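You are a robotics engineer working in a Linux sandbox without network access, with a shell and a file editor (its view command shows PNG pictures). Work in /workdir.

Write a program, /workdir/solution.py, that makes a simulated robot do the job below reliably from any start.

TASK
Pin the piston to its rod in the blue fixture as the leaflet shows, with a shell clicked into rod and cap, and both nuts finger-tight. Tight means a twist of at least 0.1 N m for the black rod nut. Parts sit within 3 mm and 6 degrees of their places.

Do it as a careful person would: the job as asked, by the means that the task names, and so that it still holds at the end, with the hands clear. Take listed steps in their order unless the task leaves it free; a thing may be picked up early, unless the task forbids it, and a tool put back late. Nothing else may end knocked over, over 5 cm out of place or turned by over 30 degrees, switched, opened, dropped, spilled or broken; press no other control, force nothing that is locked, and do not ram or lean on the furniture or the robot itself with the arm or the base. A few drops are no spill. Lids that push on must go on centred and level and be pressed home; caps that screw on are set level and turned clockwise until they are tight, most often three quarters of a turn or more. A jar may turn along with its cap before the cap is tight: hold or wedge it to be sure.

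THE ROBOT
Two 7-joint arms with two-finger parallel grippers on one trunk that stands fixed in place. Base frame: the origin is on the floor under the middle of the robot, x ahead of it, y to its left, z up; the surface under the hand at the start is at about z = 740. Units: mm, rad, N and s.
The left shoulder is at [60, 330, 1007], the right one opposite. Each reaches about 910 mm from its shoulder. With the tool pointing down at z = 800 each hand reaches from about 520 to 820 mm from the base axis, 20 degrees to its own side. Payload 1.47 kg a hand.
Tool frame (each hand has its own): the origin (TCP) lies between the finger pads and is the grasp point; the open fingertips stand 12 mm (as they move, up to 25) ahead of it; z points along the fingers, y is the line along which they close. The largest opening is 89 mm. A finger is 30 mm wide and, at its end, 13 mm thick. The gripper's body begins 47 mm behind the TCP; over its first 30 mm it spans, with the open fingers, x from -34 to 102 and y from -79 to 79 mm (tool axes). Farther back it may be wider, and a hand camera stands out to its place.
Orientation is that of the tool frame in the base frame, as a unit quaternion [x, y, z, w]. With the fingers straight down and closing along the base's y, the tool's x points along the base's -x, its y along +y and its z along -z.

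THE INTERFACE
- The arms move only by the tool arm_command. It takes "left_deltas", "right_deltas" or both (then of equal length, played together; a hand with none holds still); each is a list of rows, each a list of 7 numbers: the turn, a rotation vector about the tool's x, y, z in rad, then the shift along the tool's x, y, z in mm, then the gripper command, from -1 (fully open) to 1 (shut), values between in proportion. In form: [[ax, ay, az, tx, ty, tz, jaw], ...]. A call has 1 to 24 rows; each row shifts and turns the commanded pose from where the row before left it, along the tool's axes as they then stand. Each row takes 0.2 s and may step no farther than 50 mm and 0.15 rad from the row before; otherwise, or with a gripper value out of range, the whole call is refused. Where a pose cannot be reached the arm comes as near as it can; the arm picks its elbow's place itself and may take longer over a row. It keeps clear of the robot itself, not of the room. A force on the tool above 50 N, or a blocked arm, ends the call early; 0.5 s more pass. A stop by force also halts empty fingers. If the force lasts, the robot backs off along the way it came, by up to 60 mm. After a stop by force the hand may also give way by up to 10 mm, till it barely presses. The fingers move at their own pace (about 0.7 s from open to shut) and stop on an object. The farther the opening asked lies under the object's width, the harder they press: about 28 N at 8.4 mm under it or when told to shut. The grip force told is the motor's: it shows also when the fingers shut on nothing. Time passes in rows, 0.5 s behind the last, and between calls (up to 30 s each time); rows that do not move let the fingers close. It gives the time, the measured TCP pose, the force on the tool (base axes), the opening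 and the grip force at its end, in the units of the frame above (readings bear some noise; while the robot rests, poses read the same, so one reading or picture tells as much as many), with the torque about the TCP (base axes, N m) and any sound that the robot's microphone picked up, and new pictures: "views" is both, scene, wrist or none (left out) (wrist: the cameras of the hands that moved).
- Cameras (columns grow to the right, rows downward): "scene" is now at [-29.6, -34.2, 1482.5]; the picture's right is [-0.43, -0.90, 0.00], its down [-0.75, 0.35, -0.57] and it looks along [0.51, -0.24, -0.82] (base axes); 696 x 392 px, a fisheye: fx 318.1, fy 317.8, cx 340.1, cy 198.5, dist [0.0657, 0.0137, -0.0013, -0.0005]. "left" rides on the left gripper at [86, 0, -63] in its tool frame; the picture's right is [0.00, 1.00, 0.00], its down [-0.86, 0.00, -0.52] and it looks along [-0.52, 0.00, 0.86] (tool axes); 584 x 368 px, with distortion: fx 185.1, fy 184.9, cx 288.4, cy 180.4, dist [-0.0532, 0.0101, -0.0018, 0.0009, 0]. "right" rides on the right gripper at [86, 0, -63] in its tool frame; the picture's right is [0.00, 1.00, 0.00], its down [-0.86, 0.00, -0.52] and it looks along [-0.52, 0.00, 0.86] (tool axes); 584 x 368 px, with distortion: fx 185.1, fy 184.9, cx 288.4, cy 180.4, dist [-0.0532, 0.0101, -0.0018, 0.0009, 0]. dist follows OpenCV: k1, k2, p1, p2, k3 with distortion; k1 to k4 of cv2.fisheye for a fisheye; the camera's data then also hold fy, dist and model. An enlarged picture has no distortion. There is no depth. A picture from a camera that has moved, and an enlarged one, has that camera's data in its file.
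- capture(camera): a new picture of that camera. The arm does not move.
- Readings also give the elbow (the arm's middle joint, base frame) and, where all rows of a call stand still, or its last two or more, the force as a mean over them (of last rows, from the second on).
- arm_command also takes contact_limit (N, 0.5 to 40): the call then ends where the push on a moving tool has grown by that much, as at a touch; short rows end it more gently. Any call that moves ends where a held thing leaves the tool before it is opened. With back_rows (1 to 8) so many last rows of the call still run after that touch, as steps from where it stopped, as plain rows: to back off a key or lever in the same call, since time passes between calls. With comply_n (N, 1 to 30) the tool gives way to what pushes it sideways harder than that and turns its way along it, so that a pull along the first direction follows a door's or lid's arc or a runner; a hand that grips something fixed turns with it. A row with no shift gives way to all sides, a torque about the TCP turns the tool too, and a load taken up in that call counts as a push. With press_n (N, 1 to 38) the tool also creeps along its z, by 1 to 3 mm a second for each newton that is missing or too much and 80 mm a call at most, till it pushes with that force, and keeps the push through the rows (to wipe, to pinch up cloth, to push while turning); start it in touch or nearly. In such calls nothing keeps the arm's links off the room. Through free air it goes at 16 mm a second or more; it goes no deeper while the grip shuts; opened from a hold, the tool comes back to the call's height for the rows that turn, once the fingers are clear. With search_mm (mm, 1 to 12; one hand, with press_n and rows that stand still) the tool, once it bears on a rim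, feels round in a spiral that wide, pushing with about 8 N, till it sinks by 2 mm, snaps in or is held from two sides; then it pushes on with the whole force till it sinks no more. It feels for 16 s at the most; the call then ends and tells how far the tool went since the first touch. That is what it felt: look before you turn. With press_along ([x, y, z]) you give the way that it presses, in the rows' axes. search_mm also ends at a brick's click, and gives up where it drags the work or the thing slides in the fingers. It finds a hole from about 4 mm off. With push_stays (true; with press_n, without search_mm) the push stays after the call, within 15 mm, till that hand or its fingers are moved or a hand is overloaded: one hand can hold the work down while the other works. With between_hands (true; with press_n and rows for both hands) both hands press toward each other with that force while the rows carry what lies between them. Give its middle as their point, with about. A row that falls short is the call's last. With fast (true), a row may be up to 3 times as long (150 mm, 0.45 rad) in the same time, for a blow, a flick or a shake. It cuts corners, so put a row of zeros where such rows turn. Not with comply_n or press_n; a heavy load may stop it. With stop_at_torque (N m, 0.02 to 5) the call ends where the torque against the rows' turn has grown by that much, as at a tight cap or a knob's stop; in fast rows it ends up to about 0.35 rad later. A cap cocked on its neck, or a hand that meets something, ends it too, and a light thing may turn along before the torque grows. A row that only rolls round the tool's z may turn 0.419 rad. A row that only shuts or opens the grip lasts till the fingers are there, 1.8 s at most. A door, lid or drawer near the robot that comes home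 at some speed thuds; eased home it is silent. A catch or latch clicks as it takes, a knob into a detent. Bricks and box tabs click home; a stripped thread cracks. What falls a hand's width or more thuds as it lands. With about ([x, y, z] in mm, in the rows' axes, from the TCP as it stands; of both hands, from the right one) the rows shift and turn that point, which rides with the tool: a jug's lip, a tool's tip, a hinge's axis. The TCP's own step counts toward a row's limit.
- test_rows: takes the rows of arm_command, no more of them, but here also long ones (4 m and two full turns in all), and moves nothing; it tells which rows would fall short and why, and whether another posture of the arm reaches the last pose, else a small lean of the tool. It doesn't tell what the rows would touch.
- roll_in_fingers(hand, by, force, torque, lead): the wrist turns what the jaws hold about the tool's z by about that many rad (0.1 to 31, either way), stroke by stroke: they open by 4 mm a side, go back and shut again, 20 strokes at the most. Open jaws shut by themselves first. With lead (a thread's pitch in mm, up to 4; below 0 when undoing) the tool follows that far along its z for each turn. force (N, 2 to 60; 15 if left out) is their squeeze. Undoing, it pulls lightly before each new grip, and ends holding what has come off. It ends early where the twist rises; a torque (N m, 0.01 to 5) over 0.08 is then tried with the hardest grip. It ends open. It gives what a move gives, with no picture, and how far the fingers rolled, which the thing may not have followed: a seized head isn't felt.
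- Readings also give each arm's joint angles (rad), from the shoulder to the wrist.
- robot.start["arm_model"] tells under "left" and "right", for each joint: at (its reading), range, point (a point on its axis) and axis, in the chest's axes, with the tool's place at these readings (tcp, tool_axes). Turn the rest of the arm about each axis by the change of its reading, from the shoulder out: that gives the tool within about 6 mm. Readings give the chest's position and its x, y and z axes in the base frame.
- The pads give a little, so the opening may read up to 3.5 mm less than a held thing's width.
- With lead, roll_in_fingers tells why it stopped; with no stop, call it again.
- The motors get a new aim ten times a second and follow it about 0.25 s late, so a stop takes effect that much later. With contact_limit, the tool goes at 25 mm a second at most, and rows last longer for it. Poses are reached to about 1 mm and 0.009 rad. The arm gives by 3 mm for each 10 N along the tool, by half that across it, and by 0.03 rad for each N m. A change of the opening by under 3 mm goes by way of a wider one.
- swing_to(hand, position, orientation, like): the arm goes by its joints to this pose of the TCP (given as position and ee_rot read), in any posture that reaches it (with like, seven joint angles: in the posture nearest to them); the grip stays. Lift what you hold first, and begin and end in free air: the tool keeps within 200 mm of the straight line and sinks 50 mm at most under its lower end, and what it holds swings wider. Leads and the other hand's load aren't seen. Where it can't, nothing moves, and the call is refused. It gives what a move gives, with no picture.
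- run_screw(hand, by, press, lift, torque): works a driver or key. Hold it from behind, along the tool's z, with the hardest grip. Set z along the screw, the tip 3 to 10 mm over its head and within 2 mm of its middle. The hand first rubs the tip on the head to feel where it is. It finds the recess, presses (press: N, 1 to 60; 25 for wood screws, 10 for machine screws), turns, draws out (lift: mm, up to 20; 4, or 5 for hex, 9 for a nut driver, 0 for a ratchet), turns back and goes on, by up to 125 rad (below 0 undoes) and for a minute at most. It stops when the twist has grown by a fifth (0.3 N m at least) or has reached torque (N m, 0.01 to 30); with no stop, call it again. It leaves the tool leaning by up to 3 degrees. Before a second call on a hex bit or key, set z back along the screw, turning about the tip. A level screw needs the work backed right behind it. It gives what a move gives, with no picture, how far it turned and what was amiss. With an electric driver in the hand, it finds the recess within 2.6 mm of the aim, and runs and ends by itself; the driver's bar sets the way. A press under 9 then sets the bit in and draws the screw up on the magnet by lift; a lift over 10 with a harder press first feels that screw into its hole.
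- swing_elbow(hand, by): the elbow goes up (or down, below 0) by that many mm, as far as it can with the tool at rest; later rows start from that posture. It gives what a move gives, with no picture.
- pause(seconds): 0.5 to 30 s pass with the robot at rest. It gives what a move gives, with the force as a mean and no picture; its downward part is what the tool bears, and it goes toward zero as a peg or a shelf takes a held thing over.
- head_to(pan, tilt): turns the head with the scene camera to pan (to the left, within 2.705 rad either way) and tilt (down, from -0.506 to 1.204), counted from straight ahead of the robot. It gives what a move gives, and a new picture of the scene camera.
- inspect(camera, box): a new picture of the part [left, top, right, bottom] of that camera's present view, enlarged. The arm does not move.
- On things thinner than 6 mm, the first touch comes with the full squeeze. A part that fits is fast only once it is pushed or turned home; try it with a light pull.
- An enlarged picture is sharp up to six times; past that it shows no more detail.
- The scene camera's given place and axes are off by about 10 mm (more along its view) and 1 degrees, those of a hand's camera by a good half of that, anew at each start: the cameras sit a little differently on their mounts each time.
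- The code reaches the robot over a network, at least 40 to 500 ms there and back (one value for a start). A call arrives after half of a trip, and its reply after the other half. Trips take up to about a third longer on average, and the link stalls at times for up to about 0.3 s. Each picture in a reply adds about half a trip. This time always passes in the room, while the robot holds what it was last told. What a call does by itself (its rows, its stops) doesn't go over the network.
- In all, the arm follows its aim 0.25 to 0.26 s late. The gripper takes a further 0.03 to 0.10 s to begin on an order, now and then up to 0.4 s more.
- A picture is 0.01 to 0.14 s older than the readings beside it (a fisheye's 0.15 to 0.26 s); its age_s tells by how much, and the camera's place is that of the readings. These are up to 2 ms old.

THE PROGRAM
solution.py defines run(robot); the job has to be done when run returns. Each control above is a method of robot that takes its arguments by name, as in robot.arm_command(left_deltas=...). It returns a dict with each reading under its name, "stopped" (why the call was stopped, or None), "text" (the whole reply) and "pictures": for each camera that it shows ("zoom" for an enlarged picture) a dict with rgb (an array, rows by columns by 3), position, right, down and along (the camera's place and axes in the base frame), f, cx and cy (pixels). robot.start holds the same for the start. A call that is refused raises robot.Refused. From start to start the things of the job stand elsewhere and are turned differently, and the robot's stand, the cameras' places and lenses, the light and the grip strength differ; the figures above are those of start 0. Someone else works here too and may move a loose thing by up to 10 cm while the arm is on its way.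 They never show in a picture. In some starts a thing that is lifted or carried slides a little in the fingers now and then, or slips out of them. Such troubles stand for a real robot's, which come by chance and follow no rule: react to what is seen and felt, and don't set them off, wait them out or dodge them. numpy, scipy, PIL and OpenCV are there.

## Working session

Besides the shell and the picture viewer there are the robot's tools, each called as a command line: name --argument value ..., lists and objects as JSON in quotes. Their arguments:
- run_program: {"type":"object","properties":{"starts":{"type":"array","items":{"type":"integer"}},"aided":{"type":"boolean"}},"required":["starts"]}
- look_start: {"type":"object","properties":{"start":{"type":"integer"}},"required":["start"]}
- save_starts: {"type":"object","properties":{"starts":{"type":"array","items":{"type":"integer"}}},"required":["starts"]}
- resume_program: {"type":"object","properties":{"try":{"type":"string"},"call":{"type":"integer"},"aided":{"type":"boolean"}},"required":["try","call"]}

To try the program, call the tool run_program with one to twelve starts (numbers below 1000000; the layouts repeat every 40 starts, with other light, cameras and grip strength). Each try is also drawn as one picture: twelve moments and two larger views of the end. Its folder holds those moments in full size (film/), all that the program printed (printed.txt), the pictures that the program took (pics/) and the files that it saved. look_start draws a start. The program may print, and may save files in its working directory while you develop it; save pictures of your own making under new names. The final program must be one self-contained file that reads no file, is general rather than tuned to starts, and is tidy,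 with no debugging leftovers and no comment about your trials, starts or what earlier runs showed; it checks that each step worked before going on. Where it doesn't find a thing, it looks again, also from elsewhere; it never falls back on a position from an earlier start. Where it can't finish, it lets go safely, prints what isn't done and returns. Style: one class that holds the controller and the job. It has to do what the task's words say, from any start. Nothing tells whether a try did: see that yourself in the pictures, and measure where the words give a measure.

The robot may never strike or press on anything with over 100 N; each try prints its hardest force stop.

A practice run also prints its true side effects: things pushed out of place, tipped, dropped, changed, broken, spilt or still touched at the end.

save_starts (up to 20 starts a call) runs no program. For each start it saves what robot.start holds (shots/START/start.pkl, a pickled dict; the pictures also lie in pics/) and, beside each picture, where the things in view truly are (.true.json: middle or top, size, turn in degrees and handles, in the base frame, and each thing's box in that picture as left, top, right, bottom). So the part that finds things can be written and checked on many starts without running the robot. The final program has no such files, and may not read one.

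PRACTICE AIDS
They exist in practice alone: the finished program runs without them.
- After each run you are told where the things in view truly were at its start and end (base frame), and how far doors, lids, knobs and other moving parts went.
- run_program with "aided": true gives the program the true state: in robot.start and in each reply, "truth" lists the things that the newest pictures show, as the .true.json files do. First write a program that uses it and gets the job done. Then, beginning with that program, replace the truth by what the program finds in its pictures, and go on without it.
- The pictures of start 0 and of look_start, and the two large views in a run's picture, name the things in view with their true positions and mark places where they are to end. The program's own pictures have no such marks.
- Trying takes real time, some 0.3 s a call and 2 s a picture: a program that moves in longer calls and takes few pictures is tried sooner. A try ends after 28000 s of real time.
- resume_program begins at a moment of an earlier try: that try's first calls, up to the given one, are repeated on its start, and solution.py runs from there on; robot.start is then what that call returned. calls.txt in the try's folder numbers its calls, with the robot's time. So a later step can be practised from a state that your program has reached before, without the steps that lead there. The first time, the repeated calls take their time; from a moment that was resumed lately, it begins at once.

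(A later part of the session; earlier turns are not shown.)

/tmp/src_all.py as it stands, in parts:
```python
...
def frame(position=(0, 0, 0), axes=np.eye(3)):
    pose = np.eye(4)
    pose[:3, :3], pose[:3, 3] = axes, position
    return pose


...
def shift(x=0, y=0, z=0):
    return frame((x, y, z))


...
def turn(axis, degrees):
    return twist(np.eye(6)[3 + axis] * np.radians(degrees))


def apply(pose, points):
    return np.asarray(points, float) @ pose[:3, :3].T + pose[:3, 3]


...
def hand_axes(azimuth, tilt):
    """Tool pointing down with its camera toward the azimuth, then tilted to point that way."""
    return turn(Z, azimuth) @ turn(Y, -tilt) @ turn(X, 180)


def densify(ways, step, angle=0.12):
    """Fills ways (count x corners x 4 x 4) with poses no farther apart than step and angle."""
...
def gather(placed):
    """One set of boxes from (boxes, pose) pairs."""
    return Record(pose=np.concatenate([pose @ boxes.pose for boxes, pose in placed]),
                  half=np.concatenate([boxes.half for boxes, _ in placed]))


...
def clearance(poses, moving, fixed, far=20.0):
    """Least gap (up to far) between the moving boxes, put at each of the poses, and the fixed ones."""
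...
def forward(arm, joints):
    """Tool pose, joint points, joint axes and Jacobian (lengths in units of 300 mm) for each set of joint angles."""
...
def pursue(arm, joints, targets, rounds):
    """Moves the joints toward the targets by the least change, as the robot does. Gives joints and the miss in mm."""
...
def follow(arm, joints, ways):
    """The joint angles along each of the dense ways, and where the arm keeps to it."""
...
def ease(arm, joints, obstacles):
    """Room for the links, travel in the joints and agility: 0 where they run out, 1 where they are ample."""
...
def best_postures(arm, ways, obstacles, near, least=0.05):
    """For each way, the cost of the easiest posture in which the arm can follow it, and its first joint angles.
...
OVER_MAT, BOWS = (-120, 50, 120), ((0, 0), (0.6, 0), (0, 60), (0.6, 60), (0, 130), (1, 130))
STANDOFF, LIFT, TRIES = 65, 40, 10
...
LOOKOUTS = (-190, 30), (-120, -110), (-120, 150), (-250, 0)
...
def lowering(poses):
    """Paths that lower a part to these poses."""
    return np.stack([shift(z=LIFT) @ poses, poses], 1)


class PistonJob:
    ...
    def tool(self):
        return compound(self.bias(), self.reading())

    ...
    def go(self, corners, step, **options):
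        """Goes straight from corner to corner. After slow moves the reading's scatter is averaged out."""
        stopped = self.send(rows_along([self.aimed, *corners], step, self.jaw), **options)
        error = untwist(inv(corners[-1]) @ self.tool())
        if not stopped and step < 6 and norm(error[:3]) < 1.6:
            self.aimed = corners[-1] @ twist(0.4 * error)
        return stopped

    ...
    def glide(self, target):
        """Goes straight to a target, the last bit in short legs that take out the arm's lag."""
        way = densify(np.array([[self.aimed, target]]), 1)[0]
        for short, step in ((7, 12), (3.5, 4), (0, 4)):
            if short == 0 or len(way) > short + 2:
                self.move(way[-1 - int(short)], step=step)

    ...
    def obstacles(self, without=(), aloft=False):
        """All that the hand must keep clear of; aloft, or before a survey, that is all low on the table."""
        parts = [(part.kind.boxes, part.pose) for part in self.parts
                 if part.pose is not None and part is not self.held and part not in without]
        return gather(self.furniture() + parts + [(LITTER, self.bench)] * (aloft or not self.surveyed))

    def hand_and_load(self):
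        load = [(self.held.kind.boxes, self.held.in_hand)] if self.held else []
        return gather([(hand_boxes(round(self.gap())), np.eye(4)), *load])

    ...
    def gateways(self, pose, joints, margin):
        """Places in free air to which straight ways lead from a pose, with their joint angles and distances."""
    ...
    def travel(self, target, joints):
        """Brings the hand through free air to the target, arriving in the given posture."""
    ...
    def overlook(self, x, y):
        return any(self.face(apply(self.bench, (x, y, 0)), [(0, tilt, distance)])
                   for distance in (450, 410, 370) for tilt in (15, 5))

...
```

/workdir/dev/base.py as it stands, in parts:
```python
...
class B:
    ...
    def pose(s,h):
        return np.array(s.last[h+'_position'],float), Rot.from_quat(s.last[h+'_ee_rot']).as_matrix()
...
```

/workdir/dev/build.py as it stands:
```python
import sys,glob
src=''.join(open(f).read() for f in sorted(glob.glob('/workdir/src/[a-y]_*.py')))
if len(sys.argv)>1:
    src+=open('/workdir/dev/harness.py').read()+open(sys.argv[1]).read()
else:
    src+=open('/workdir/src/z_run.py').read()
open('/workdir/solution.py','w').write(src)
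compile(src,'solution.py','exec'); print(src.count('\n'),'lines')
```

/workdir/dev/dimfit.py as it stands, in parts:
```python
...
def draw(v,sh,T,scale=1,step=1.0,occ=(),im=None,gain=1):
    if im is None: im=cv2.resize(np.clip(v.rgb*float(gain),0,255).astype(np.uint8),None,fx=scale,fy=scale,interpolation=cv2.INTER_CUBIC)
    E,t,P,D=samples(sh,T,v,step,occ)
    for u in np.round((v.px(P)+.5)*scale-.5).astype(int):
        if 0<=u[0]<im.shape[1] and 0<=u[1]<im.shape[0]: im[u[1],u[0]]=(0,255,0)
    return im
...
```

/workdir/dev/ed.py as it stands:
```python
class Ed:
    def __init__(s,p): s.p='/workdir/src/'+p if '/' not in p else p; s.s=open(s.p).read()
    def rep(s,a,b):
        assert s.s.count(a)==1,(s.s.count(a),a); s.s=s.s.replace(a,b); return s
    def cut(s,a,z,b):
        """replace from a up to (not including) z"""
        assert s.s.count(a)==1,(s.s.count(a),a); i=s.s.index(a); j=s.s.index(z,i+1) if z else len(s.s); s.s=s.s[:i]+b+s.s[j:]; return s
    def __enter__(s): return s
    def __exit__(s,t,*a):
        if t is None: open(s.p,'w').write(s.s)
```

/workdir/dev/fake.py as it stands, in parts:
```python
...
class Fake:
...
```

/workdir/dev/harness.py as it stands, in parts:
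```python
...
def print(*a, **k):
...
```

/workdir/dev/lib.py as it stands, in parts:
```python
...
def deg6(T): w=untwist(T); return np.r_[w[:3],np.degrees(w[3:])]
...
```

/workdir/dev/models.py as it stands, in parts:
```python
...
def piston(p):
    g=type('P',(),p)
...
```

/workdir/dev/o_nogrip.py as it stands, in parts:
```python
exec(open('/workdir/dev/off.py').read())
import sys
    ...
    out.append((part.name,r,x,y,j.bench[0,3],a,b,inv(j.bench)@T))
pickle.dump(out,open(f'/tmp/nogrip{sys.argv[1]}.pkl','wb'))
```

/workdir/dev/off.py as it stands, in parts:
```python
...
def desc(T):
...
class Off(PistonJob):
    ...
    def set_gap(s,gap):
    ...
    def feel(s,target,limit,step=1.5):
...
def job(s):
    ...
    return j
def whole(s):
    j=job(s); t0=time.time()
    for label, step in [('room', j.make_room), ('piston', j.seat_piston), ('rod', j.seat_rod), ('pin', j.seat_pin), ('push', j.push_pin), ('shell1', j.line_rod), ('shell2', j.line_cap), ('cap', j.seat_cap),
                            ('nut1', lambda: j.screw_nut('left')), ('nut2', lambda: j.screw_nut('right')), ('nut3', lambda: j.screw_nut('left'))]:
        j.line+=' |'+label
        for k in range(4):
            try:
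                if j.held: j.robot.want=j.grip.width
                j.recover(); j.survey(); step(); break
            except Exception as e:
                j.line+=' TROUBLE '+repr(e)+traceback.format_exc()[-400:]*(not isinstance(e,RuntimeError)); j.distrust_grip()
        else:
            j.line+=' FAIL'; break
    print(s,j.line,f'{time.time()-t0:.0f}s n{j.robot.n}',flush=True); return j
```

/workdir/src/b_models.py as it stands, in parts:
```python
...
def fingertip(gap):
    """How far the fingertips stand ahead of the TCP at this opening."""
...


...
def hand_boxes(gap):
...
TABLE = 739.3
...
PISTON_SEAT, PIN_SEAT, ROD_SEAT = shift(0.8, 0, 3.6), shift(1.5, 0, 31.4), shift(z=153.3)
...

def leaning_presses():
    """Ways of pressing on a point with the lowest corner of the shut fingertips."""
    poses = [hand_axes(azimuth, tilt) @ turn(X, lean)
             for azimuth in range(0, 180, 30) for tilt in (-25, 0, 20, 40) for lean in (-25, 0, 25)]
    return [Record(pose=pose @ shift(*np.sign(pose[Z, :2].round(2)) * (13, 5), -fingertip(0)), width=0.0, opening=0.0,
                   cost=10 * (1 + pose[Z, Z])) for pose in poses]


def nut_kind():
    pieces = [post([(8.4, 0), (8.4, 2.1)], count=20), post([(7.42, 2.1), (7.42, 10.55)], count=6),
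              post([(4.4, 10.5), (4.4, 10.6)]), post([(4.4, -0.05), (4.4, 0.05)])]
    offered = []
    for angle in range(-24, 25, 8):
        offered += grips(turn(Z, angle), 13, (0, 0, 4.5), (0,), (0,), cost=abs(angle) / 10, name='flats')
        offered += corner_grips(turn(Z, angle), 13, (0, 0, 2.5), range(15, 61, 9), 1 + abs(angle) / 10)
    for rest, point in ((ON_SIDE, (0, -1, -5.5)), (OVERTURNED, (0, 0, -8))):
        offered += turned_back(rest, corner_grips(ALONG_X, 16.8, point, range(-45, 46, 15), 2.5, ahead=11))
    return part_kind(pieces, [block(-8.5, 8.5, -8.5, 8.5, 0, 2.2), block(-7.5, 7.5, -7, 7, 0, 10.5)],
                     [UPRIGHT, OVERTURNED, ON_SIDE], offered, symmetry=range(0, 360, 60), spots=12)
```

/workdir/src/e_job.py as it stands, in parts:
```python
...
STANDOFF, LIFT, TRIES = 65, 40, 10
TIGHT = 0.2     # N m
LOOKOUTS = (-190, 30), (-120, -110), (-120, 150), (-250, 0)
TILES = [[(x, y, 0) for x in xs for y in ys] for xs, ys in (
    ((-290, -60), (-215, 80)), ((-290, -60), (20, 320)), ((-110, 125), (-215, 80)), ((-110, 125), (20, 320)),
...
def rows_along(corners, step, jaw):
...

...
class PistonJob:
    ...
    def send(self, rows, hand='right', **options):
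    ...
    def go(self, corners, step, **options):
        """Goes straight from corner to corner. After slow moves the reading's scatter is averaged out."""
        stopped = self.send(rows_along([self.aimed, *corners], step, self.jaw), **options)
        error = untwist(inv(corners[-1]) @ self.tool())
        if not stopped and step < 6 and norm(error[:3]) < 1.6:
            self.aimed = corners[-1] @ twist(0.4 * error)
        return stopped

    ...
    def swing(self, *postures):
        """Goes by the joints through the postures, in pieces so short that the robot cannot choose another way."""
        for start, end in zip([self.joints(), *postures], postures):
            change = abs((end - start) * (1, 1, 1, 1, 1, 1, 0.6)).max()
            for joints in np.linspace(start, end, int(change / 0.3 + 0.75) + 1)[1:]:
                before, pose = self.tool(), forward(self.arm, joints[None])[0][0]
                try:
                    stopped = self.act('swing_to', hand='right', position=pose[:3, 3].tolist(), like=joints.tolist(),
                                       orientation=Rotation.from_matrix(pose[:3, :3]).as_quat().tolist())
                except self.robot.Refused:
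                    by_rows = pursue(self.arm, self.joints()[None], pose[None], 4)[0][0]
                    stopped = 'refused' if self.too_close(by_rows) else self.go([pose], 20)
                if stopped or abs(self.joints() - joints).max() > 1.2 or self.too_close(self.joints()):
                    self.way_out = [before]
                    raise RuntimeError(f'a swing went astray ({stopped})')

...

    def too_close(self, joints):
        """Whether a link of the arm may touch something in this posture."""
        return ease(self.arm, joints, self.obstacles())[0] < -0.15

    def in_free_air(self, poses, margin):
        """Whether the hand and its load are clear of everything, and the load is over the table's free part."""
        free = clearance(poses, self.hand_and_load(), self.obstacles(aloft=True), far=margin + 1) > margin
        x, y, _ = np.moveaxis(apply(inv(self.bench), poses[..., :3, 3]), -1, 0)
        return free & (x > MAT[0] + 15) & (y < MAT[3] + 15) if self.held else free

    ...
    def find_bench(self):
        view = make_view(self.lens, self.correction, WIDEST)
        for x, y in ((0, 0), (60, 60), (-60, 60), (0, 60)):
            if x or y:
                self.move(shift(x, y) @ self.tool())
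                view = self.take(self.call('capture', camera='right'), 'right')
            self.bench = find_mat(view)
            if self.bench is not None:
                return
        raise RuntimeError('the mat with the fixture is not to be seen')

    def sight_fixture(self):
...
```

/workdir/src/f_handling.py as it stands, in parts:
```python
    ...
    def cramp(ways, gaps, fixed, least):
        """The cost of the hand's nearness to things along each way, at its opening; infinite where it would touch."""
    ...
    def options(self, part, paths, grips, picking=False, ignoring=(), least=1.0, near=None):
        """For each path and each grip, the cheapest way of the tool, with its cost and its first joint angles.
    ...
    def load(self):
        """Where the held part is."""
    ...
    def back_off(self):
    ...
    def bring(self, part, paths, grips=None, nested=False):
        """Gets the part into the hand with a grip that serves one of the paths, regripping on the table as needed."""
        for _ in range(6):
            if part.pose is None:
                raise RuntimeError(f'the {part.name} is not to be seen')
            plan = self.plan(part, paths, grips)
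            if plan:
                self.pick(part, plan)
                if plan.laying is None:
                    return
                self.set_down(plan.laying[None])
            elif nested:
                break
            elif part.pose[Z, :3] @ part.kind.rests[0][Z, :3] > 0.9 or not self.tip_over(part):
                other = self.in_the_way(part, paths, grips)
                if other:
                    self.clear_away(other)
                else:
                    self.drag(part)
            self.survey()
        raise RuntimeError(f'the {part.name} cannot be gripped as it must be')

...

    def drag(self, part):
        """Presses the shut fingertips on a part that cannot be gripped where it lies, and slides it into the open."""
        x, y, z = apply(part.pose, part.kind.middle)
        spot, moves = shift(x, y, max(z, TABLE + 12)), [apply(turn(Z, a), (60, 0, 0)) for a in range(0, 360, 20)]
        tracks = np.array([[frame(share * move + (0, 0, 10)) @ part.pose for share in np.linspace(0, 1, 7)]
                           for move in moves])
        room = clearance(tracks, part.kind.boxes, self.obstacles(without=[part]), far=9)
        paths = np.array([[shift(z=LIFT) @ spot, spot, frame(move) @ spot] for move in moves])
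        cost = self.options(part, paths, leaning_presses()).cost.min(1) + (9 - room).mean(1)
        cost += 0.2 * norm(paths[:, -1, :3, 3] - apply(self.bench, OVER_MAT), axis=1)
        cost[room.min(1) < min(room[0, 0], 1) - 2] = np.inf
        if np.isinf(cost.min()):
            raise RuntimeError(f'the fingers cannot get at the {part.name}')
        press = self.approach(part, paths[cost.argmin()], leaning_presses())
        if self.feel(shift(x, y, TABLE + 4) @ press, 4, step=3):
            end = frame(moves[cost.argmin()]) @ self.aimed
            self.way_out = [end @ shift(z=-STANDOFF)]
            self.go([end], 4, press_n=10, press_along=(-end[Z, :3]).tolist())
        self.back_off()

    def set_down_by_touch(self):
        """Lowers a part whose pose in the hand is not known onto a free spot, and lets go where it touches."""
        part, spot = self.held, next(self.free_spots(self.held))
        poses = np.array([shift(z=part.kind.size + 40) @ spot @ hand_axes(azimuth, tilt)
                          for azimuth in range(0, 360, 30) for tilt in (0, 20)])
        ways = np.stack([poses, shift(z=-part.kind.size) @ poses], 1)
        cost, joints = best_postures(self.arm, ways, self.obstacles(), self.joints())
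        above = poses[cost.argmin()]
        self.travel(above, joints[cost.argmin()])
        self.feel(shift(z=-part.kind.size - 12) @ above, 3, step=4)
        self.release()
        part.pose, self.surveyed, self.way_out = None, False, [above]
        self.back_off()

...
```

View /tmp/v.png

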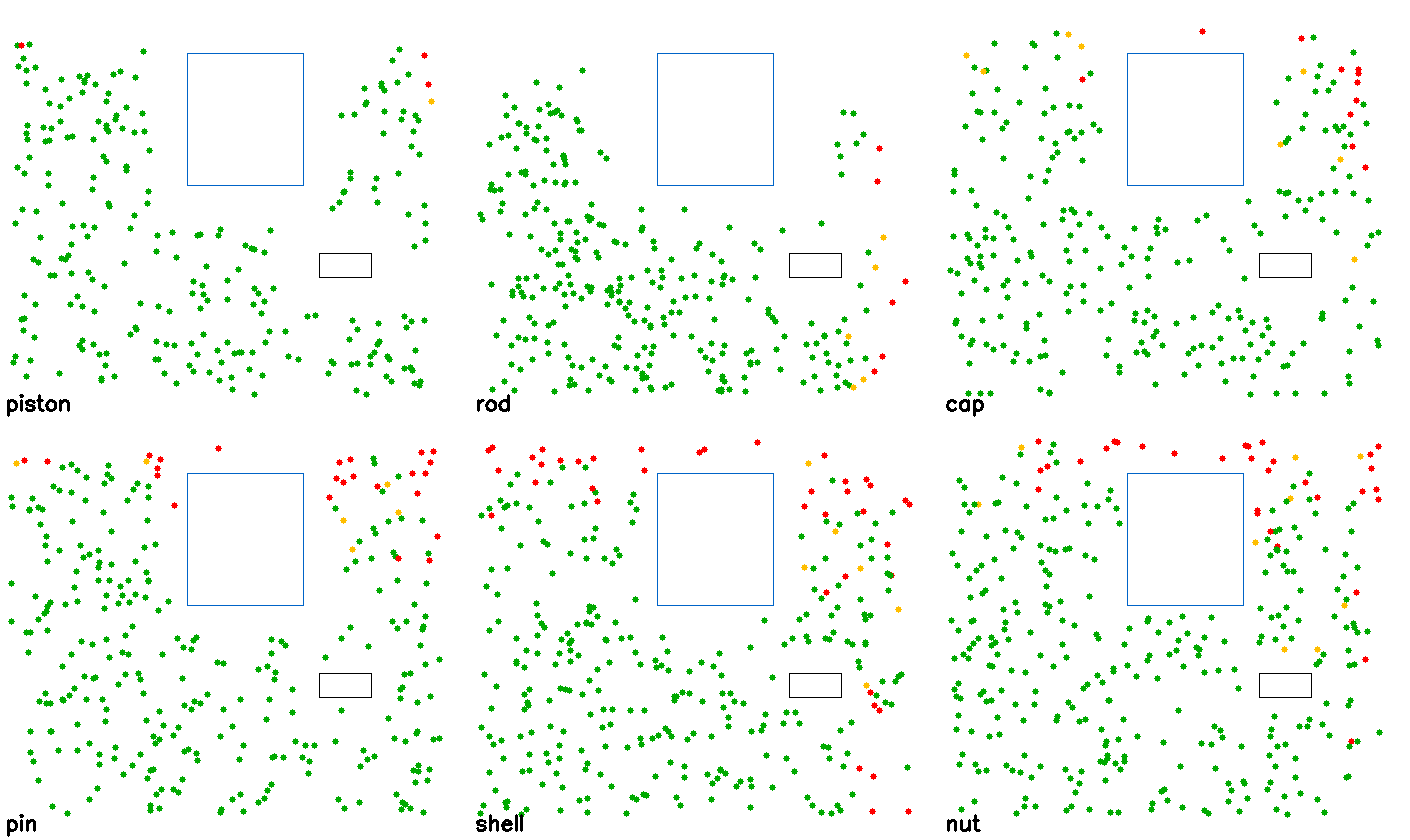

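```bash
cd /workdir && cat > /tmp/e4.py <<'EOF'
exec(open('/workdir/dev/ed.py').read())
with Ed('b_models.py') as e:
    e.cut('def leaning_presses():', 'def nut_kind():', '''def on_tiptoe(point, azimuth, tilt, lean):
    """A leaning pose of the tool in which the lowest corner of the shut fingertips is at the point."""
    axes = hand_axes(azimuth, tilt) @ turn(X, lean)
    return frame(point) @ axes @ shift(*np.sign(axes[Z, :2]) * (15, 7), -fingertip(0))


''')
with Ed('f_handling.py') as e:
    e.rep("self.drag(part)", "self.shove(part)")
    e.cut('    def drag(self, part):', '    def set_down_by_touch(self):', '''    def shoves(self, part, count=6000):
        """Ways, drawn by chance, in which the shut fingertips come down beside a part and push it; with their costs."""
        fixed, body = self.obstacles(without=[part]), gather([(part.kind.boxes, part.pose)])
        middle, reach = apply(part.pose, part.kind.middle), part.kind.size / 2 + 20
        draws = self.random.uniform((-reach, -reach, 0, 0, -30, -30), (reach, reach, 7, 360, 45, 30), (count, 6))
        starts = np.array([on_tiptoe((*middle[:2] + draw[:2], TABLE + 3.5), *draw[3:]) for draw in draws])
        moves = np.array([[frame(length * np.array([np.cos(heading), np.sin(heading), 0])) for length in (20, 50, 70)]
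                          for heading in draws[:, 2]])
        ends = moves[:, 2] @ starts
        ways = np.stack([starts @ shift(z=-STANDOFF), starts, ends, ends @ shift(z=-STANDOFF)], 1)
        good = clearance(moves[:, 0] @ starts, hand_boxes(0), body, far=1) < -4
        good[good] = clearance(densify(ways[good, :2], 12), hand_boxes(0), body, far=3).min(1) > 2
        good[good] = clearance(shift(z=5) @ moves[good, :2] @ part.pose, part.kind.boxes, fixed, far=3).min(1) > 2
        ways, moves, levers = ways[good], moves[good, 1, :3, 3], draws[good, :2]
        cost = 0.2 * norm(middle + moves - apply(self.bench, OVER_MAT), axis=1)
        cost += abs(levers[:, X] * moves[:, Y] - levers[:, Y] * moves[:, X]) / (5 * reach)
        return ways, cost + self.cramp(ways, np.zeros(len(ways)), fixed, 1)

    def shove(self, part):
        """Pushes a part that cannot be gripped where it lies into the open."""
        ways, cost = self.shoves(part)
        order = np.argsort(cost)[:min(100, np.isfinite(cost).sum())]
        if len(order):
            effort, joints = best_postures(self.arm, ways[order], self.obstacles(without=[part]), self.joints())
            cost = cost[order] + effort
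        if not np.isfinite(cost).any():
            raise RuntimeError(f'the fingers cannot get at the {part.name}')
        above, start, end, _ = ways[order[cost.argmin()]]
        self.set_gap(0)
        self.travel(above, joints[cost.argmin()])
        self.way_out = [above]
        self.glide(start @ shift(z=-35))
        if not self.feel(start, 4, step=4):
            self.feel(end, 15, step=4)
        self.way_out = [self.aimed @ shift(z=-STANDOFF)]
        self.back_off()

''')
EOF
python3 /tmp/e4.py; python3 dev/build.py; cat > dev/o_shove.py <<'EOF'
exec(open('/workdir/dev/off.py').read())
import sys
D=pickle.load(open(f'/tmp/nogrip{sys.argv[1]}.pkl','rb'))
jobs=[job(s) for s in (21,32,8,0,13,19)]
for n,r,x,y,bx,a,b,T in [d for d in D if np.isinf(d[5])][:45]:
    j=min(jobs,key=lambda j:abs(j.bench[0,3]-bx)); j.surveyed=True
    for p in j.parts: p.pose=None
    part=next(p for p in j.parts if p.name==n)
    if n!='piston': j.piston.pose=j.bench@PISTON_SEAT
    if n not in('piston','rod'): j.rod.pose=j.bench@ROD_SEAT
    part.pose=j.bench@T; t0=time.time(); out=''
    for k in range(3):
        j.overlook(*LOOKOUTS[0]); F=[]
        j.feel=lambda T,*a,**k:(F.append(T),j.go([T],20),False)[2]
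        try: j.shove(part)
        except (RuntimeError,ValueError) as e: out+=' '+repr(e)[:40]; continue
        m=(F[1]-F[0])[:3,3]*5/7; part.pose=frame(m)@part.pose
        ok=np.isfinite(j.options(part,lowering(part.pose[None]),part.kind.grips,True).cost.min())
        out+=f' {m[:2].round()} {desc(F[0])} {"OK" if ok else "no"}'
        if ok: break
    print(n,r,round(x),round(y),round(bx),out,f'{time.time()-t0:.0f}s',flush=True)
EOF
(OMP_NUM_THREADS=1 timeout 500 python3 dev/o_shove.py 1 >/tmp/s1 2>&1 &  OMP_NUM_THREADS=1 timeout 500 python3 dev/o_shove.py 2 > /tmp/s2 2>&1; wait); cat /tmp/s1 /tmp/s2 | cut -c1-170
```

```text
2168 lines
cap 0 91 117 600  RuntimeError('the fingers cannot get at  RuntimeError('the fingers cannot get at  RuntimeError('the fingers cannot get at  7s
shell 1 -22 -89 650  [ 43. -25.] t23a3D no RuntimeError('the fingers cannot get at  [-44.  23.] t24a-18U no 9s
shell 1 96 74 550  RuntimeError('the fingers cannot get at  RuntimeError('the fingers cannot get at  RuntimeError('the fingers cannot get at  6s
pin 0 82 -185 650  RuntimeError('the fingers cannot get at  RuntimeError('the fingers cannot get at  RuntimeError('the fingers cannot get at  7s
cap 1 -43 -180 550  [-46.  21.] t47a-33U no [48. 14.] t31a-48D OK 7s
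nut 0 99 -194 550  RuntimeError('the fingers cannot get at  RuntimeError('the fingers cannot get at  RuntimeError('the fingers cannot get at  6s
cap 0 42 -173 550  RuntimeError('the fingers cannot get at  RuntimeError('the fingers cannot get at  RuntimeError('the fingers cannot get at  5s
shell 2 84 154 550  [  7. -50.] t30a-22D no RuntimeError('the fingers cannot get at  RuntimeError('the fingers cannot get at  8s
cap 2 56 -174 550  RuntimeError('the fingers cannot get at  RuntimeError('the fingers cannot get at  RuntimeError('the fingers cannot get at  6s
pin 0 84 220 550  [-36.  34.] t44a19U no RuntimeError('the fingers cannot get at  RuntimeError('the fingers cannot get at  8s
cap 2 53 201 550  [-50.  -2.] t31a8D OK 3s
nut 2 32 -72 550  RuntimeError('the fingers cannot get at  RuntimeError('the fingers cannot get at  RuntimeError('the fingers cannot get at  6s
shell 1 54 -132 650  [-48.  15.] t26a4D OK 2s
shell 2 44 -191 550  RuntimeError('the fingers cannot get at  RuntimeError('the fingers cannot get at  [-49.   9.] t45a-30U no 7s
nut 2 -114 -180 550  [ 0. 50.] t32a-84D no [10. 49.] t20a-105U OK 6s
rod 0 -254 -148 650  [-16.  47.] t41a-80U OK 4s
shell 1 -23 -146 550  [-33.  38.] t35a-35D OK 8s
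nut 2 40 207 550  [-43. -26.] t23a13U OK 9s
cap 1 25 -171 550  RuntimeError('the fingers cannot get at  [-46.  19.] t42a-22U no [-50.   5.] t3a4D OK 11s
pin 0 83 -95 600  RuntimeError('the fingers cannot get at  RuntimeError('the fingers cannot get at  RuntimeError('the fingers cannot get at  8s
cap 1 -21 -168 650  [-48.  12.] t34a-36D OK 4s
shell 1 96 172 550  [-16.  48.] t35a-11D no RuntimeError('the fingers cannot get at  RuntimeError('the fingers cannot get at  9s
nut 1 98 42 600  RuntimeError('the fingers cannot get at  RuntimeError('the fingers cannot get at  RuntimeError('the fingers cannot get at  7s
shell 0 87 183 550  [  0. -50.] t32a-2D no [-24. -44.] t30a-29D OK 7s
pin 0 -4 -107 550  [-47.  17.] t24a-22D OK 5s
cap 0 93 -18 550  RuntimeError('the fingers cannot get at  RuntimeError('the fingers cannot get at  RuntimeError('the fingers cannot get at  8s
shell 1 90 -109 600  RuntimeError('the fingers cannot get at  RuntimeError('the fingers cannot get at  RuntimeError('the fingers cannot get at  7s
shell 0 34 -148 550  RuntimeError('the fingers cannot get at  RuntimeError('the fingers cannot get at  [49.  8.] t31a15U OK 5s
nut 1 103 67 650  RuntimeError('the fingers cannot get at  RuntimeError('the fingers cannot get at  RuntimeError('the fingers cannot get at  6s
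shell 1 30 -110 550  [-49.  10.] t7a6D OK 3s
shell 0 92 15 550  RuntimeError('the fingers cannot get at  RuntimeError('the fingers cannot get at  RuntimeError('the fingers cannot get at  9s
cap 1 -135 -170 550  [-48.  14.] t39a-93D OK 4s
shell 0 -65 -183 600  [-49.  11.] t32a-48D OK 3s
shell 1 62 180 550  [ 25. -43.] t26a33U no [-27. -42.] t41a-11U no [-1. 50.] t28a-64D no 11s
pin 0 72 -181 600  RuntimeError('the fingers cannot get at  RuntimeError('the fingers cannot get at  RuntimeError('the fingers cannot get at  8s
nut 2 -61 -159 650  [-30.  40.] t45a-60U OK 3s
nut 0 88 -175 550  RuntimeError('the fingers cannot get at  RuntimeError('the fingers cannot get at  RuntimeError('the fingers cannot get at  7s
shell 0 66 -152 550  RuntimeError('the fingers cannot get at  RuntimeError('the fingers cannot get at  RuntimeError('the fingers cannot get at  7s
shell 1 86 121 550  [-33. -37.] t49a-17U no RuntimeError('the fingers cannot get at  RuntimeError('the fingers cannot get at  6s
nut 2 99 -64 550  RuntimeError('the fingers cannot get at  RuntimeError('the fingers cannot get at  RuntimeError('the fingers cannot get at  7s
pin 0 39 70 550  RuntimeError('the fingers cannot get at  RuntimeError('the fingers cannot get at  RuntimeError('the fingers cannot get at  7s
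shell 1 56 123 550  [-50.  -0.] t30a-18D OK 3s
pin 0 82 229 550  RuntimeError('the fingers cannot get at  RuntimeError('the fingers cannot get at  RuntimeError('the fingers cannot get at  5s
pin 0 96 26 550  RuntimeError('the fingers cannot get at  RuntimeError('the fingers cannot get at  RuntimeError('the fingers cannot get at  7s
nut 1 84 -89 600  RuntimeError('the fingers cannot get at  RuntimeError('the fingers cannot get at  RuntimeError('the fingers cannot get at  5s
nut 2 55 146 550  [-32. -38.] t42a-16U OK 3s
pin 0 93 -176 600  RuntimeError('the fingers cannot get at  RuntimeError('the fingers cannot get at  RuntimeError('the fingers cannot get at  7s
nut 2 -197 -167 600  [44. 23.] t35a-80U no [50.  7.] t18a-136D OK 7s
nut 2 -2 -93 550  [-50.   6.] t19a11D OK 3s
shell 2 -148 -155 550  [-39.  31.] t47a-79U OK 4s
rod 0 -212 -133 550  [ 42. -28.] t36a-127U no RuntimeError('the fingers cannot get at  [-47. -18.] t21a-110D no 10s
cap 1 45 103 550  [-49.  12.] t27a-34D OK 4s
nut 2 -105 -132 550  [48. 13.] t17a-76U OK 5s
nut 2 47 -132 550  RuntimeError('the fingers cannot get at  [-45.  21.] t47a-1U no [-50.  -5.] t33a8D OK 25s
shell 2 -32 -130 550  [-46.  21.] t19a-165U OK 3s
nut 1 102 -78 550  RuntimeError('the fingers cannot get at  RuntimeError('the fingers cannot get at  RuntimeError('the fingers cannot get at  7s
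nut 0 77 -187 550  RuntimeError('the fingers cannot get at  RuntimeError('the fingers cannot get at  RuntimeError('the fingers cannot get at  6s
cap 2 53 -119 550  RuntimeError('the fingers cannot get at  RuntimeError('the fingers cannot get at  RuntimeError('the fingers cannot get at  7s
nut 2 -48 -172 550  [50.  1.] t23a-165U no RuntimeError('the fingers cannot get at  RuntimeError('the fingers cannot get at  8s
nut 2 74 145 650  [-32. -38.] t42a-16U no [-45.  22.] t40a-33U OK 5s
nut 1 104 147 550  RuntimeError('the fingers cannot get at  RuntimeError('the fingers cannot get at  RuntimeError('the fingers cannot get at  5s
nut 1 55 -192 650  RuntimeError('the fingers cannot get at  RuntimeError('the fingers cannot get at  RuntimeError('the fingers cannot get at  5s
shell 2 -267 -193 550  [49. 10.] t25a-108D no [48. 12.] t47a-109U OK 4s
pin 0 85 84 600  RuntimeError('the fingers cannot get at  RuntimeError('the fingers cannot get at  RuntimeError('the fingers cannot get at  5s
cap 2 70 218 550  RuntimeError('the fingers cannot get at  RuntimeError('the fingers cannot get at  [  5. -50.] t43a9U OK 6s
pin 0 89 95 600  RuntimeError('the fingers cannot get at  RuntimeError('the fingers cannot get at  RuntimeError('the fingers cannot get at  7s
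rod 0 -262 -138 550  [-4. 50.] t32a-112U OK 3s
rod 0 -246 -159 600  [-16.  47.] t13a-95D OK 4s
shell 0 82 -93 550  RuntimeError('the fingers cannot get at  RuntimeError('the fingers cannot get at  RuntimeError('the fingers cannot get at  8s
shell 1 39 -89 550  [50.  5.] t22a12U no RuntimeError('the fingers cannot get at  RuntimeError('the fingers cannot get at  9s
shell 2 -166 -165 550  [46. 19.] t40a-109U OK 2s
piston 0 69 -179 550  RuntimeError('the fingers cannot get at  RuntimeError('the fingers cannot get at  RuntimeError('the fingers cannot get at  10s
piston 0 41 -184 550  RuntimeError('the fingers cannot get at  RuntimeError('the fingers cannot get at  RuntimeError('the fingers cannot get at  9s
nut 0 91 11 550  RuntimeError('the fingers cannot get at  RuntimeError('the fingers cannot get at  RuntimeError('the fingers cannot get at  7s
shell 1 103 -42 550  RuntimeError('the fingers cannot get at  RuntimeError('the fingers cannot get at  RuntimeError('the fingers cannot get at  7s
pin 0 77 88 650  RuntimeError('the fingers cannot get at  RuntimeError('the fingers cannot get at  RuntimeError('the fingers cannot get at  7s
shell 2 65 -152 550  RuntimeError('the fingers cannot get at  RuntimeError('the fingers cannot get at  RuntimeError('the fingers cannot get at  8s
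rod 0 -142 -160 550  RuntimeError('the fingers cannot get at  RuntimeError('the fingers cannot get at  [-44.  24.] t25a-118D no 8s
pin 0 68 -108 650  RuntimeError('the fingers cannot get at  RuntimeError('the fingers cannot get at  RuntimeError('the fingers cannot get at  7s
shell 2 -224 -145 550  [32. 39.] t42a-84U OK 4s
shell 2 -141 -151 550  [41. 29.] t27a-110U OK 3s
pin 0 94 -188 600  RuntimeError('the fingers cannot get at  RuntimeError('the fingers cannot get at  RuntimeError('the fingers cannot get at  6s
cap 0 78 104 550  RuntimeError('the fingers cannot get at  RuntimeError('the fingers cannot get at  RuntimeError('the fingers cannot get at  6s
shell 1 74 71 550  RuntimeError('the fingers cannot get at  RuntimeError('the fingers cannot get at  RuntimeError('the fingers cannot get at  7s
pin 0 83 99 600  [-34.  36.] t45a-47U OK 3s
pin 0 67 -92 650  RuntimeError('the fingers cannot get at  RuntimeError('the fingers cannot get at  RuntimeError('the fingers cannot get at  7s
pin 0 63 -98 550  RuntimeError('the fingers cannot get at  RuntimeError('the fingers cannot get at  RuntimeError('the fingers cannot get at  5s
piston 0 80 224 600  RuntimeError('the fingers cannot get at  RuntimeError('the fingers cannot get at  RuntimeError('the fingers cannot get at  8s
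rod 0 -156 -190 600  RuntimeError('the fingers cannot get at  [-13.  48.] t42a-133U OK 4s
nut 2 79 137 550  [-44. -24.] t30a6D OK 3s
```

```bash
cd /workdir && cat > /tmp/e5.py <<'EOF'
exec(open('/workdir/dev/ed.py').read())
with Ed('f_handling.py') as e:
    e.cut('        draws = self.random.uniform((-reach', '        ends = moves[:, 2] @ starts', '''        courses, backs, asides, *leans = self.random.uniform((0, 10, -0.7 * reach, 0, -30, -30),
                                                             (360, reach, 0.7 * reach, 360, 45, 30), (count, 6)).T
        lanes = np.array([shift(*middle[:2], TABLE + 3.5) @ turn(Z, course) for course in courses])
        starts = np.array([on_tiptoe(apply(lane, (-back, aside, 0)), *lean)
                           for lane, back, aside, *lean in zip(lanes, backs, asides, *leans)])
        moves = np.array([[frame(length * lane[:3, X]) for length in (20, 50, 70)] for lane in lanes])
''')
    e.cut('        ways, moves, levers = ways[good]', '    def shove(self, part):', '''        cost = 0.2 * norm(middle + moves[:, 1, :3, 3] - apply(self.bench, OVER_MAT), axis=1) + 10 * abs(asides) / reach
        return ways[good], cost[good] + self.cramp(ways[good], np.zeros(good.sum()), fixed, 1)

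''')
    e.rep("count=6000", "count=12000")
    e.rep("min(100, np.isfinite", "min(300, np.isfinite")
EOF
python3 /tmp/e5.py; python3 dev/build.py; sed -i 's/\[:45\]/[:25]/' dev/o_shove.py
(OMP_NUM_THREADS=1 timeout 550 python3 dev/o_shove.py 1 >/tmp/s1 2>&1 &  OMP_NUM_THREADS=1 timeout 550 python3 dev/o_shove.py 2 > /tmp/s2 2>&1; wait); cat /tmp/s1 /tmp/s2 | sed "s/RuntimeError('the fingers cannot get at/X/g" | cut -c1-170
```

```text
2168 lines
cap 0 91 117 600  [ -0. -50.] t33a-24U no X  X  17s
shell 1 -22 -89 650  [-50.  -1.] t22a37D OK 5s
shell 1 96 74 550  X  X  X  12s
pin 0 82 -185 650  X  X  X  14s
cap 1 -43 -180 550  [-50.   4.] t27a-92D no [-50.   4.] t15a-83D no [47. 16.] t42a-70U no 26s
nut 0 99 -194 550  X  X  X  9s
cap 0 42 -173 550  X  X  X  12s
shell 2 84 154 550  [-21. -45.] t34a5U no [-50.   5.] t31a-26D OK 11s
cap 2 56 -174 550  X  X  X  12s
pin 0 84 220 550  [-36. -34.] t33a63U OK 5s
cap 2 53 201 550  [-50.  -4.] t28a14D OK 7s
nut 2 32 -72 550  X  X  X  16s
shell 1 54 -132 650  [-45.  22.] t36a-7D OK 6s
shell 2 44 -191 550  X  X  X  14s
nut 2 -114 -180 550  [17. 47.] t28a-106D OK 6s
rod 0 -254 -148 650  [-7. 50.] t28a-80D OK 6s
shell 1 -23 -146 550  [-48.  15.] t44a-27U OK 5s
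nut 2 40 207 550  [-27. -42.] t43a20U OK 6s
cap 1 25 -171 550  X  [50. -2.] t45a-8U no X  21s
pin 0 83 -95 600  X  X  X  11s
cap 1 -21 -168 650  [-50.  -2.] t12a-50D OK 4s
shell 1 96 172 550  [-3. 50.] t31a-8D no X  X  10s
nut 1 98 42 600  X  X  X  11s
shell 0 87 183 550  [-40.  30.] t29a-11U OK 4s
pin 0 -4 -107 550  [-50.   6.] t7a-1U OK 4s
nut 2 55 146 550  [-42. -27.] t24a-8U OK 6s
pin 0 93 -176 600  X  X  X  12s
nut 2 -197 -167 600  [24. 44.] t44a-88U OK 5s
nut 2 -2 -93 550  [-50.  -6.] t18a165U OK 7s
shell 2 -148 -155 550  [46. 19.] t41a-78U OK 5s
rod 0 -212 -133 550  [ 46. -20.] t29a-124U no [-49.  -9.] t41a-60U no [49. 11.] t30a-110U no 14s
cap 1 45 103 550  [-50.   3.] t33a-44U OK 7s
nut 2 -105 -132 550  [14. 48.] t38a-54U OK 9s
nut 2 47 -132 550  [-49.   9.] t32a5U OK 8s
Traceback (most recent call last):
  File "/workdir/dev/o_shove.py", line 13, in <module>
    j.overlook(*LOOKOUTS[0]); F=[]
    ~~~~~~~~~~^^^^^^^^^^^^^^
  File "/tmp/src_all.py", line 1442, in overlook
    return any(self.face(apply(self.bench, (x, y, 0)), [(0, tilt, distance)])
  File "/tmp/src_all.py", line 1442, in <genexpr>
    return any(self.face(apply(self.bench, (x, y, 0)), [(0, tilt, distance)])
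               ~~~~~~~~~^^^^^^^^^^^^^^^^^^^^^^^^^^^^^^^^^^^^^^^^^^^^^^^^^^^^^
  File "/tmp/src_all.py", line 1301, in face
    self.travel(poses[cost.argmin()], joints[cost.argmin()])
    ~~~~~~~~~~~^^^^^^^^^^^^^^^^^^^^^^^^^^^^^^^^^^^^^^^^^^^^^
  File "/tmp/src_all.py", line 1269, in travel
    raise RuntimeError('no clear way leads there')
RuntimeError: no clear way leads there
```

```bash
cd /workdir && cat > /tmp/t.py <<'EOF'
exec(open('/workdir/dev/off.py').read())
np.set_printoptions(precision=2,suppress=True,linewidth=200)
D=pickle.load(open(f'/tmp/nogrip2.pkl','rb'))
jobs=[job(s) for s in (21,32,8,0,13,19)]
for n,r,x,y,bx,a,b,T in [d for d in D if np.isinf(d[5])][:25]:
    j=min(jobs,key=lambda j:abs(j.bench[0,3]-bx)); j.surveyed=True
    for p in j.parts: p.pose=None
    part=next(p for p in j.parts if p.name==n)
    if n!='piston': j.piston.pose=j.bench@PISTON_SEAT
    if n not in('piston','rod'): j.rod.pose=j.bench@ROD_SEAT
    part.pose=j.bench@T; t0=time.time(); out=''
    for k in range(3):
        try: j.overlook(*LOOKOUTS[0]); F=[]
        except RuntimeError:
            q=j.joints(); print('stuck',n,x,y,q,deg6(inv(j.bench)@j.tool()),desc(j.tool()),j.bench[:3,3],ease(j.arm,q,j.obstacles()),clearance(j.tool(),j.hand_and_load(),j.obstacles()),len(j.gateways(j.tool(),q,6)[0])); raise SystemExit
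        j.feel=lambda T,*a,**k:(F.append(T),j.go([T],20),False)[2]
        try: j.shove(part)
        except (RuntimeError,ValueError) as e: out+=' '+repr(e)[:40]; continue
        m=(F[1]-F[0])[:3,3]*5/7; part.pose=frame(m)@part.pose
        ok=np.isfinite(j.options(part,lowering(part.pose[None]),part.kind.grips,True).cost.min())
        if ok: break
EOF
OMP_NUM_THREADS=1 python3 /tmp/t.py
```

```text
stuck shell -31.617388200526875 -130.33518129190514 [ 1.92 -0.19 -2.23  2.69 -0.44 -0.19 -0.42] [ -35.36 -127.31   87.44  162.06   42.93   47.73] t32a5U [ 550.  -270.5  739.3] [-1.32  0.78  0.02] 18.963483106259872 0
```

```bash
cd /workdir && python3 - <<'EOF'
s=open('/tmp/t.py').read()
s=s.replace("D=pickle.load","""_bp=best_postures; LASTBP=[]
def best_postures(arm,ways,ob,near,least=.05):
    r=_bp(arm,ways,ob,near,least)
    if ways.shape[1]==4 and len(ways)<=300: LASTBP[:]=[ways,ob,near,r]
    return r
D=pickle.load""")
s=s.replace("; raise SystemExit",""";
        if ease(j.arm,j.joints(),j.obstacles())[0]<-.5:
            ways,ob,near,r=LASTBP; i=norm(ways[:,1,:3,3]-F[0][:3,3],axis=1).argmin(); print(r[0][i],r[1][i],_bp(j.arm,ways[i:i+1],ob,near))
            for q in j.robot.trace[-22:]: print(q,ease(j.arm,q,j.obstacles()),(inv(j.bench)@forward(j.arm,q[None])[0][0])[:3,3])
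            raise SystemExit""")
open('/tmp/t.py','w').write(s)
EOF
OMP_NUM_THREADS=1 python3 /tmp/t.py
```

```text
stuck shell -31.617388200526875 -130.33518129190514 [ 1.92 -0.19 -2.23  2.69 -0.44 -0.19 -0.42] [ -35.36 -127.31   87.44  162.06   42.93   47.73] t32a5U [ 550.  -270.5  739.3] [-1.32  0.78  0.02] 18.963483106259872 0
3.536966701482171 [ 0.81  0.42 -0.92  2.28  1.59  0.36 -1.96] (array([3.54]), array([[ 0.81,  0.42, -0.92,  2.28,  1.59,  0.35, -1.96]]))
[ 1.56  0.13 -1.65  2.33  0.75  0.39 -1.21] [0.72 1.58 0.1 ] [  38.88 -105.1   196.73]
[ 1.58  0.14 -1.68  2.34  0.76  0.36 -1.23] [0.69 1.55 0.16] [  37.23 -110.9   196.38]
[ 1.61  0.14 -1.72  2.35  0.77  0.34 -1.25] [0.67 1.52 0.21] [  35.44 -116.76  196.24]
[ 1.64  0.15 -1.75  2.37  0.78  0.32 -1.27] [0.64 1.49 0.26] [  33.51 -122.66  196.32]
[ 1.92 -0.1  -2.05  2.44  0.29  0.11 -0.95] [-0.5   1.33  0.08] [  33.37 -128.56  160.09]
[ 2.11 -0.22 -2.29  2.46 -0.01 -0.01 -0.74] [-1.11  1.29  0.29] [  33.49 -134.2   123.73]
[ 2.31 -0.31 -2.53  2.46 -0.11 -0.11 -0.69] [-1.37  0.9   0.45] [  33.49 -139.97   87.44]
[ 2.39 -0.35 -2.6   2.44 -0.11 -0.13 -0.69] [-1.38  0.74  0.53] [  39.67 -139.48   77.62]
[ 2.46 -0.39 -2.66  2.41 -0.1  -0.15 -0.69] [-1.38  0.6   0.61] [  45.85 -138.99   67.8 ]
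[ 2.48 -0.4  -2.68  2.4  -0.1  -0.16 -0.7 ] [-1.38  0.57  0.64] [  47.91 -138.82   64.53]
[ 2.49 -0.41 -2.69  2.4  -0.1  -0.16 -0.7 ] [-1.38  0.54  0.66] [  49.46 -138.7    62.07]
[ 2.56 -0.47 -2.75  2.36 -0.09 -0.18 -0.7 ] [-1.39  0.41  0.79] [  58.77 -137.96   47.28]
[ 2.61 -0.52 -2.8   2.31 -0.08 -0.2  -0.71] [-1.39  0.31  0.92] [  68.09 -137.22   32.48]
[ 2.59 -0.49 -2.78  2.38 -0.08 -0.24 -0.71] [-1.36  0.34  0.86] [  50.87 -134.05   32.48]
[ 2.57 -0.46 -2.77  2.44 -0.09 -0.27 -0.7 ] [-1.32  0.37  0.82] [  33.66 -130.89   32.48]
[ 2.55 -0.43 -2.75  2.5  -0.1  -0.3  -0.7 ] [-1.28  0.41  0.78] [  16.45 -127.72   32.48]
[ 2.52 -0.4  -2.74  2.57 -0.11 -0.33 -0.69] [-1.25  0.44  0.75] [  -0.76 -124.55   32.48]
[ 2.47 -0.36 -2.69  2.6  -0.14 -0.31 -0.66] [-1.24  0.54  0.61] [  -7.68 -125.11   43.47]
[ 2.39 -0.31 -2.63  2.62 -0.18 -0.29 -0.63] [-1.24  0.67  0.46] [ -14.6  -125.66   54.46]
[ 2.29 -0.26 -2.55  2.65 -0.24 -0.26 -0.58] [-1.24  0.86  0.3 ] [ -21.52 -126.21   65.45]
[ 2.14 -0.22 -2.42  2.67 -0.32 -0.23 -0.52] [-1.27  0.82  0.15] [ -28.44 -126.76   76.45]
[ 1.92 -0.19 -2.23  2.69 -0.44 -0.19 -0.42] [-1.32  0.78  0.02] [ -35.36 -127.31   87.44]
```

```bash
cd /workdir && cat > /tmp/e6.py <<'EOF'
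exec(open('/workdir/dev/ed.py').read())
with Ed('e_job.py') as e:
    e.cut("                    by_rows = pursue(", "                    self.way_out = [before]", '''                    stopped = self.go([pose], 20)
                if stopped or abs(self.joints() - joints).max() > 1.2 or self.link_room(self.joints()) < TOUCHING:
''')
    e.cut("    def too_close(self, joints):", "    def in_free_air(", '''    def link_room(self, joints):
        return ease(self.arm, joints, self.obstacles())[0]

    def check_links(self, corners):
        """Makes sure that no link of the arm would come to touch something on straight ways through the corners."""
        way = densify(np.array([[self.tool(), *corners]]), 12)
        room = self.link_room(follow(self.arm, self.joints()[None], way)[0][0])
        if room.min() < min(room[0] - 0.1, TOUCHING):
            raise RuntimeError('the arm would come too close to something')

''')
    e.rep('''        stopped = self.send(rows_along([self.aimed, *corners], step, self.jaw), **options)
''', '''        if self.bench is not None:
            self.check_links(corners)
        stopped = self.send(rows_along([self.aimed, *corners], step, self.jaw), **options)
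''')
    e.rep("TIGHT = 0.2     # N m\n", "TIGHT = 0.2         # N m\nTOUCHING = -0.2     # the room, as ease rates it, at which a link all but touches\n")
EOF
python3 /tmp/e6.py; python3 dev/build.py; grep -h "Trouble" runs/02[7-9]*/trace.txt runs/030*/trace.txt | sed 's/[0-9]\+/N/g' | sort | uniq -c | sort -rn; grep -c "no clear way" runs/02[7-9]*/trace.txt runs/030*/trace.txt | grep -v ":0"
cat > /tmp/t.py <<'EOF'
exec(open('/workdir/dev/off.py').read())
import glob,re
R=[]
for d in sorted(glob.glob('/workdir/runs/027_*')+glob.glob('/workdir/runs/030_*')):
    try: L=pickle.load(open(d+'/log.pkl','rb'))
    except Exception: continue
    j=Off(Fake(0)); j.bench=L[-1]['bench']; j.surveyed=True
    Q=[l['q'] for l in L]+[np.array(m.split(),float) for m in re.findall(r' q \[(.*?)\]',open(d+'/trace.txt').read())]
    r=j.link_room(np.array(Q)); R.append(r); print(d[-11:],r.min().round(2),end='; ')
R=np.concatenate(R); print(np.percentile(R,[0,.1,1,5,50]))
EOF
OMP_NUM_THREADS=1 python3 /tmp/t.py
```

```text
2176 lines
     33 Trouble: the rod is not to be seen.
     32 Trouble: the rod has slipped.
     24 Trouble: no grip was found for the pin.
     22 Trouble: the cap has slipped.
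     20 Trouble: the piston has slipped.
     15 Trouble: the pin has slipped.
     14 Trouble: the shell has slipped.
     14 Trouble: the pin is not to be seen.
     14 Trouble: no grip was found for the shell.
     10 Trouble: the nut has slipped.
     10 Trouble: no clear way leads there.
      9 Trouble: the shell is not to be seen.
      9 Trouble: the nut is not to be seen.
      9 Trouble: the cap is not to be seen.
      8 Trouble: no grip was found for the rod.
      8 Trouble: no grip was found for the cap.
      6 Trouble: the piston is not where it should be.
      6 Trouble: a move ended N mm short (None).
      4 Trouble: the fingers missed the shell.
      2 Trouble: the rod is not where it was set.
      2 Trouble: the piston lies badly in the hand.
      2 Trouble: the piston is not to be seen.
      2 Trouble: the piston does not show in the hand.
      2 Trouble: the cap is not where it should be.
      2 Trouble: a swing went astray (None).
      1 Trouble: the shell is not where it was set.
      1 Trouble: the shell has slid in the fingers.
      1 Trouble: the rod is not where it should be.
      1 Trouble: the rod has slid in the fingers.
      1 Trouble: the rod does not sit right.
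      1 Trouble: the rod does not go down between the bosses.
      1 Trouble: the piston is not where it was set.
      1 Trouble: the piston has slid in the fingers.
      1 Trouble: the piston does not come to its stop.
      1 Trouble: the pin has slid in the fingers.
      1 Trouble: the nut is not where it should be.
      1 Trouble: the fingers missed the nut.
      1 Trouble: the fingers cannot get at the shell.
      1 Trouble: the cap lies badly in the hand.
      1 Trouble: the cap has slid in the fingers.
      1 Trouble: the arm does not reach its aim.
      1 Trouble: a move ended N mm short (stopped in row N (right hand): the held thing left the tool; the commanded pose is now the measured one).
runs/028_start16/trace.txt:10
027_start15 0.65; 027_start16 -1.47; 027_start23 0.52; 027_start24 -0.25; 027_start26 0.04; 027_start27 -0.03; 027_start28 0.31; 027_start29 0.85; 027_start31 0.5; /027_start7 -0.05; /027_start8 0.38; /027_start9 0.62; /030_start0 -0.0; /030_start1 -0.03; 030_start12 -0.01; 030_start13 -0.07; 030_start19 0.38; /030_start2 0.65; 030_start21 0.05; 030_start25 -0.1; 030_start32 0.08; 030_start35 -0.0; /030_start4 0.04; /030_start5 0.4; [-1.47 -0.06  0.11  0.42  1.43]
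```

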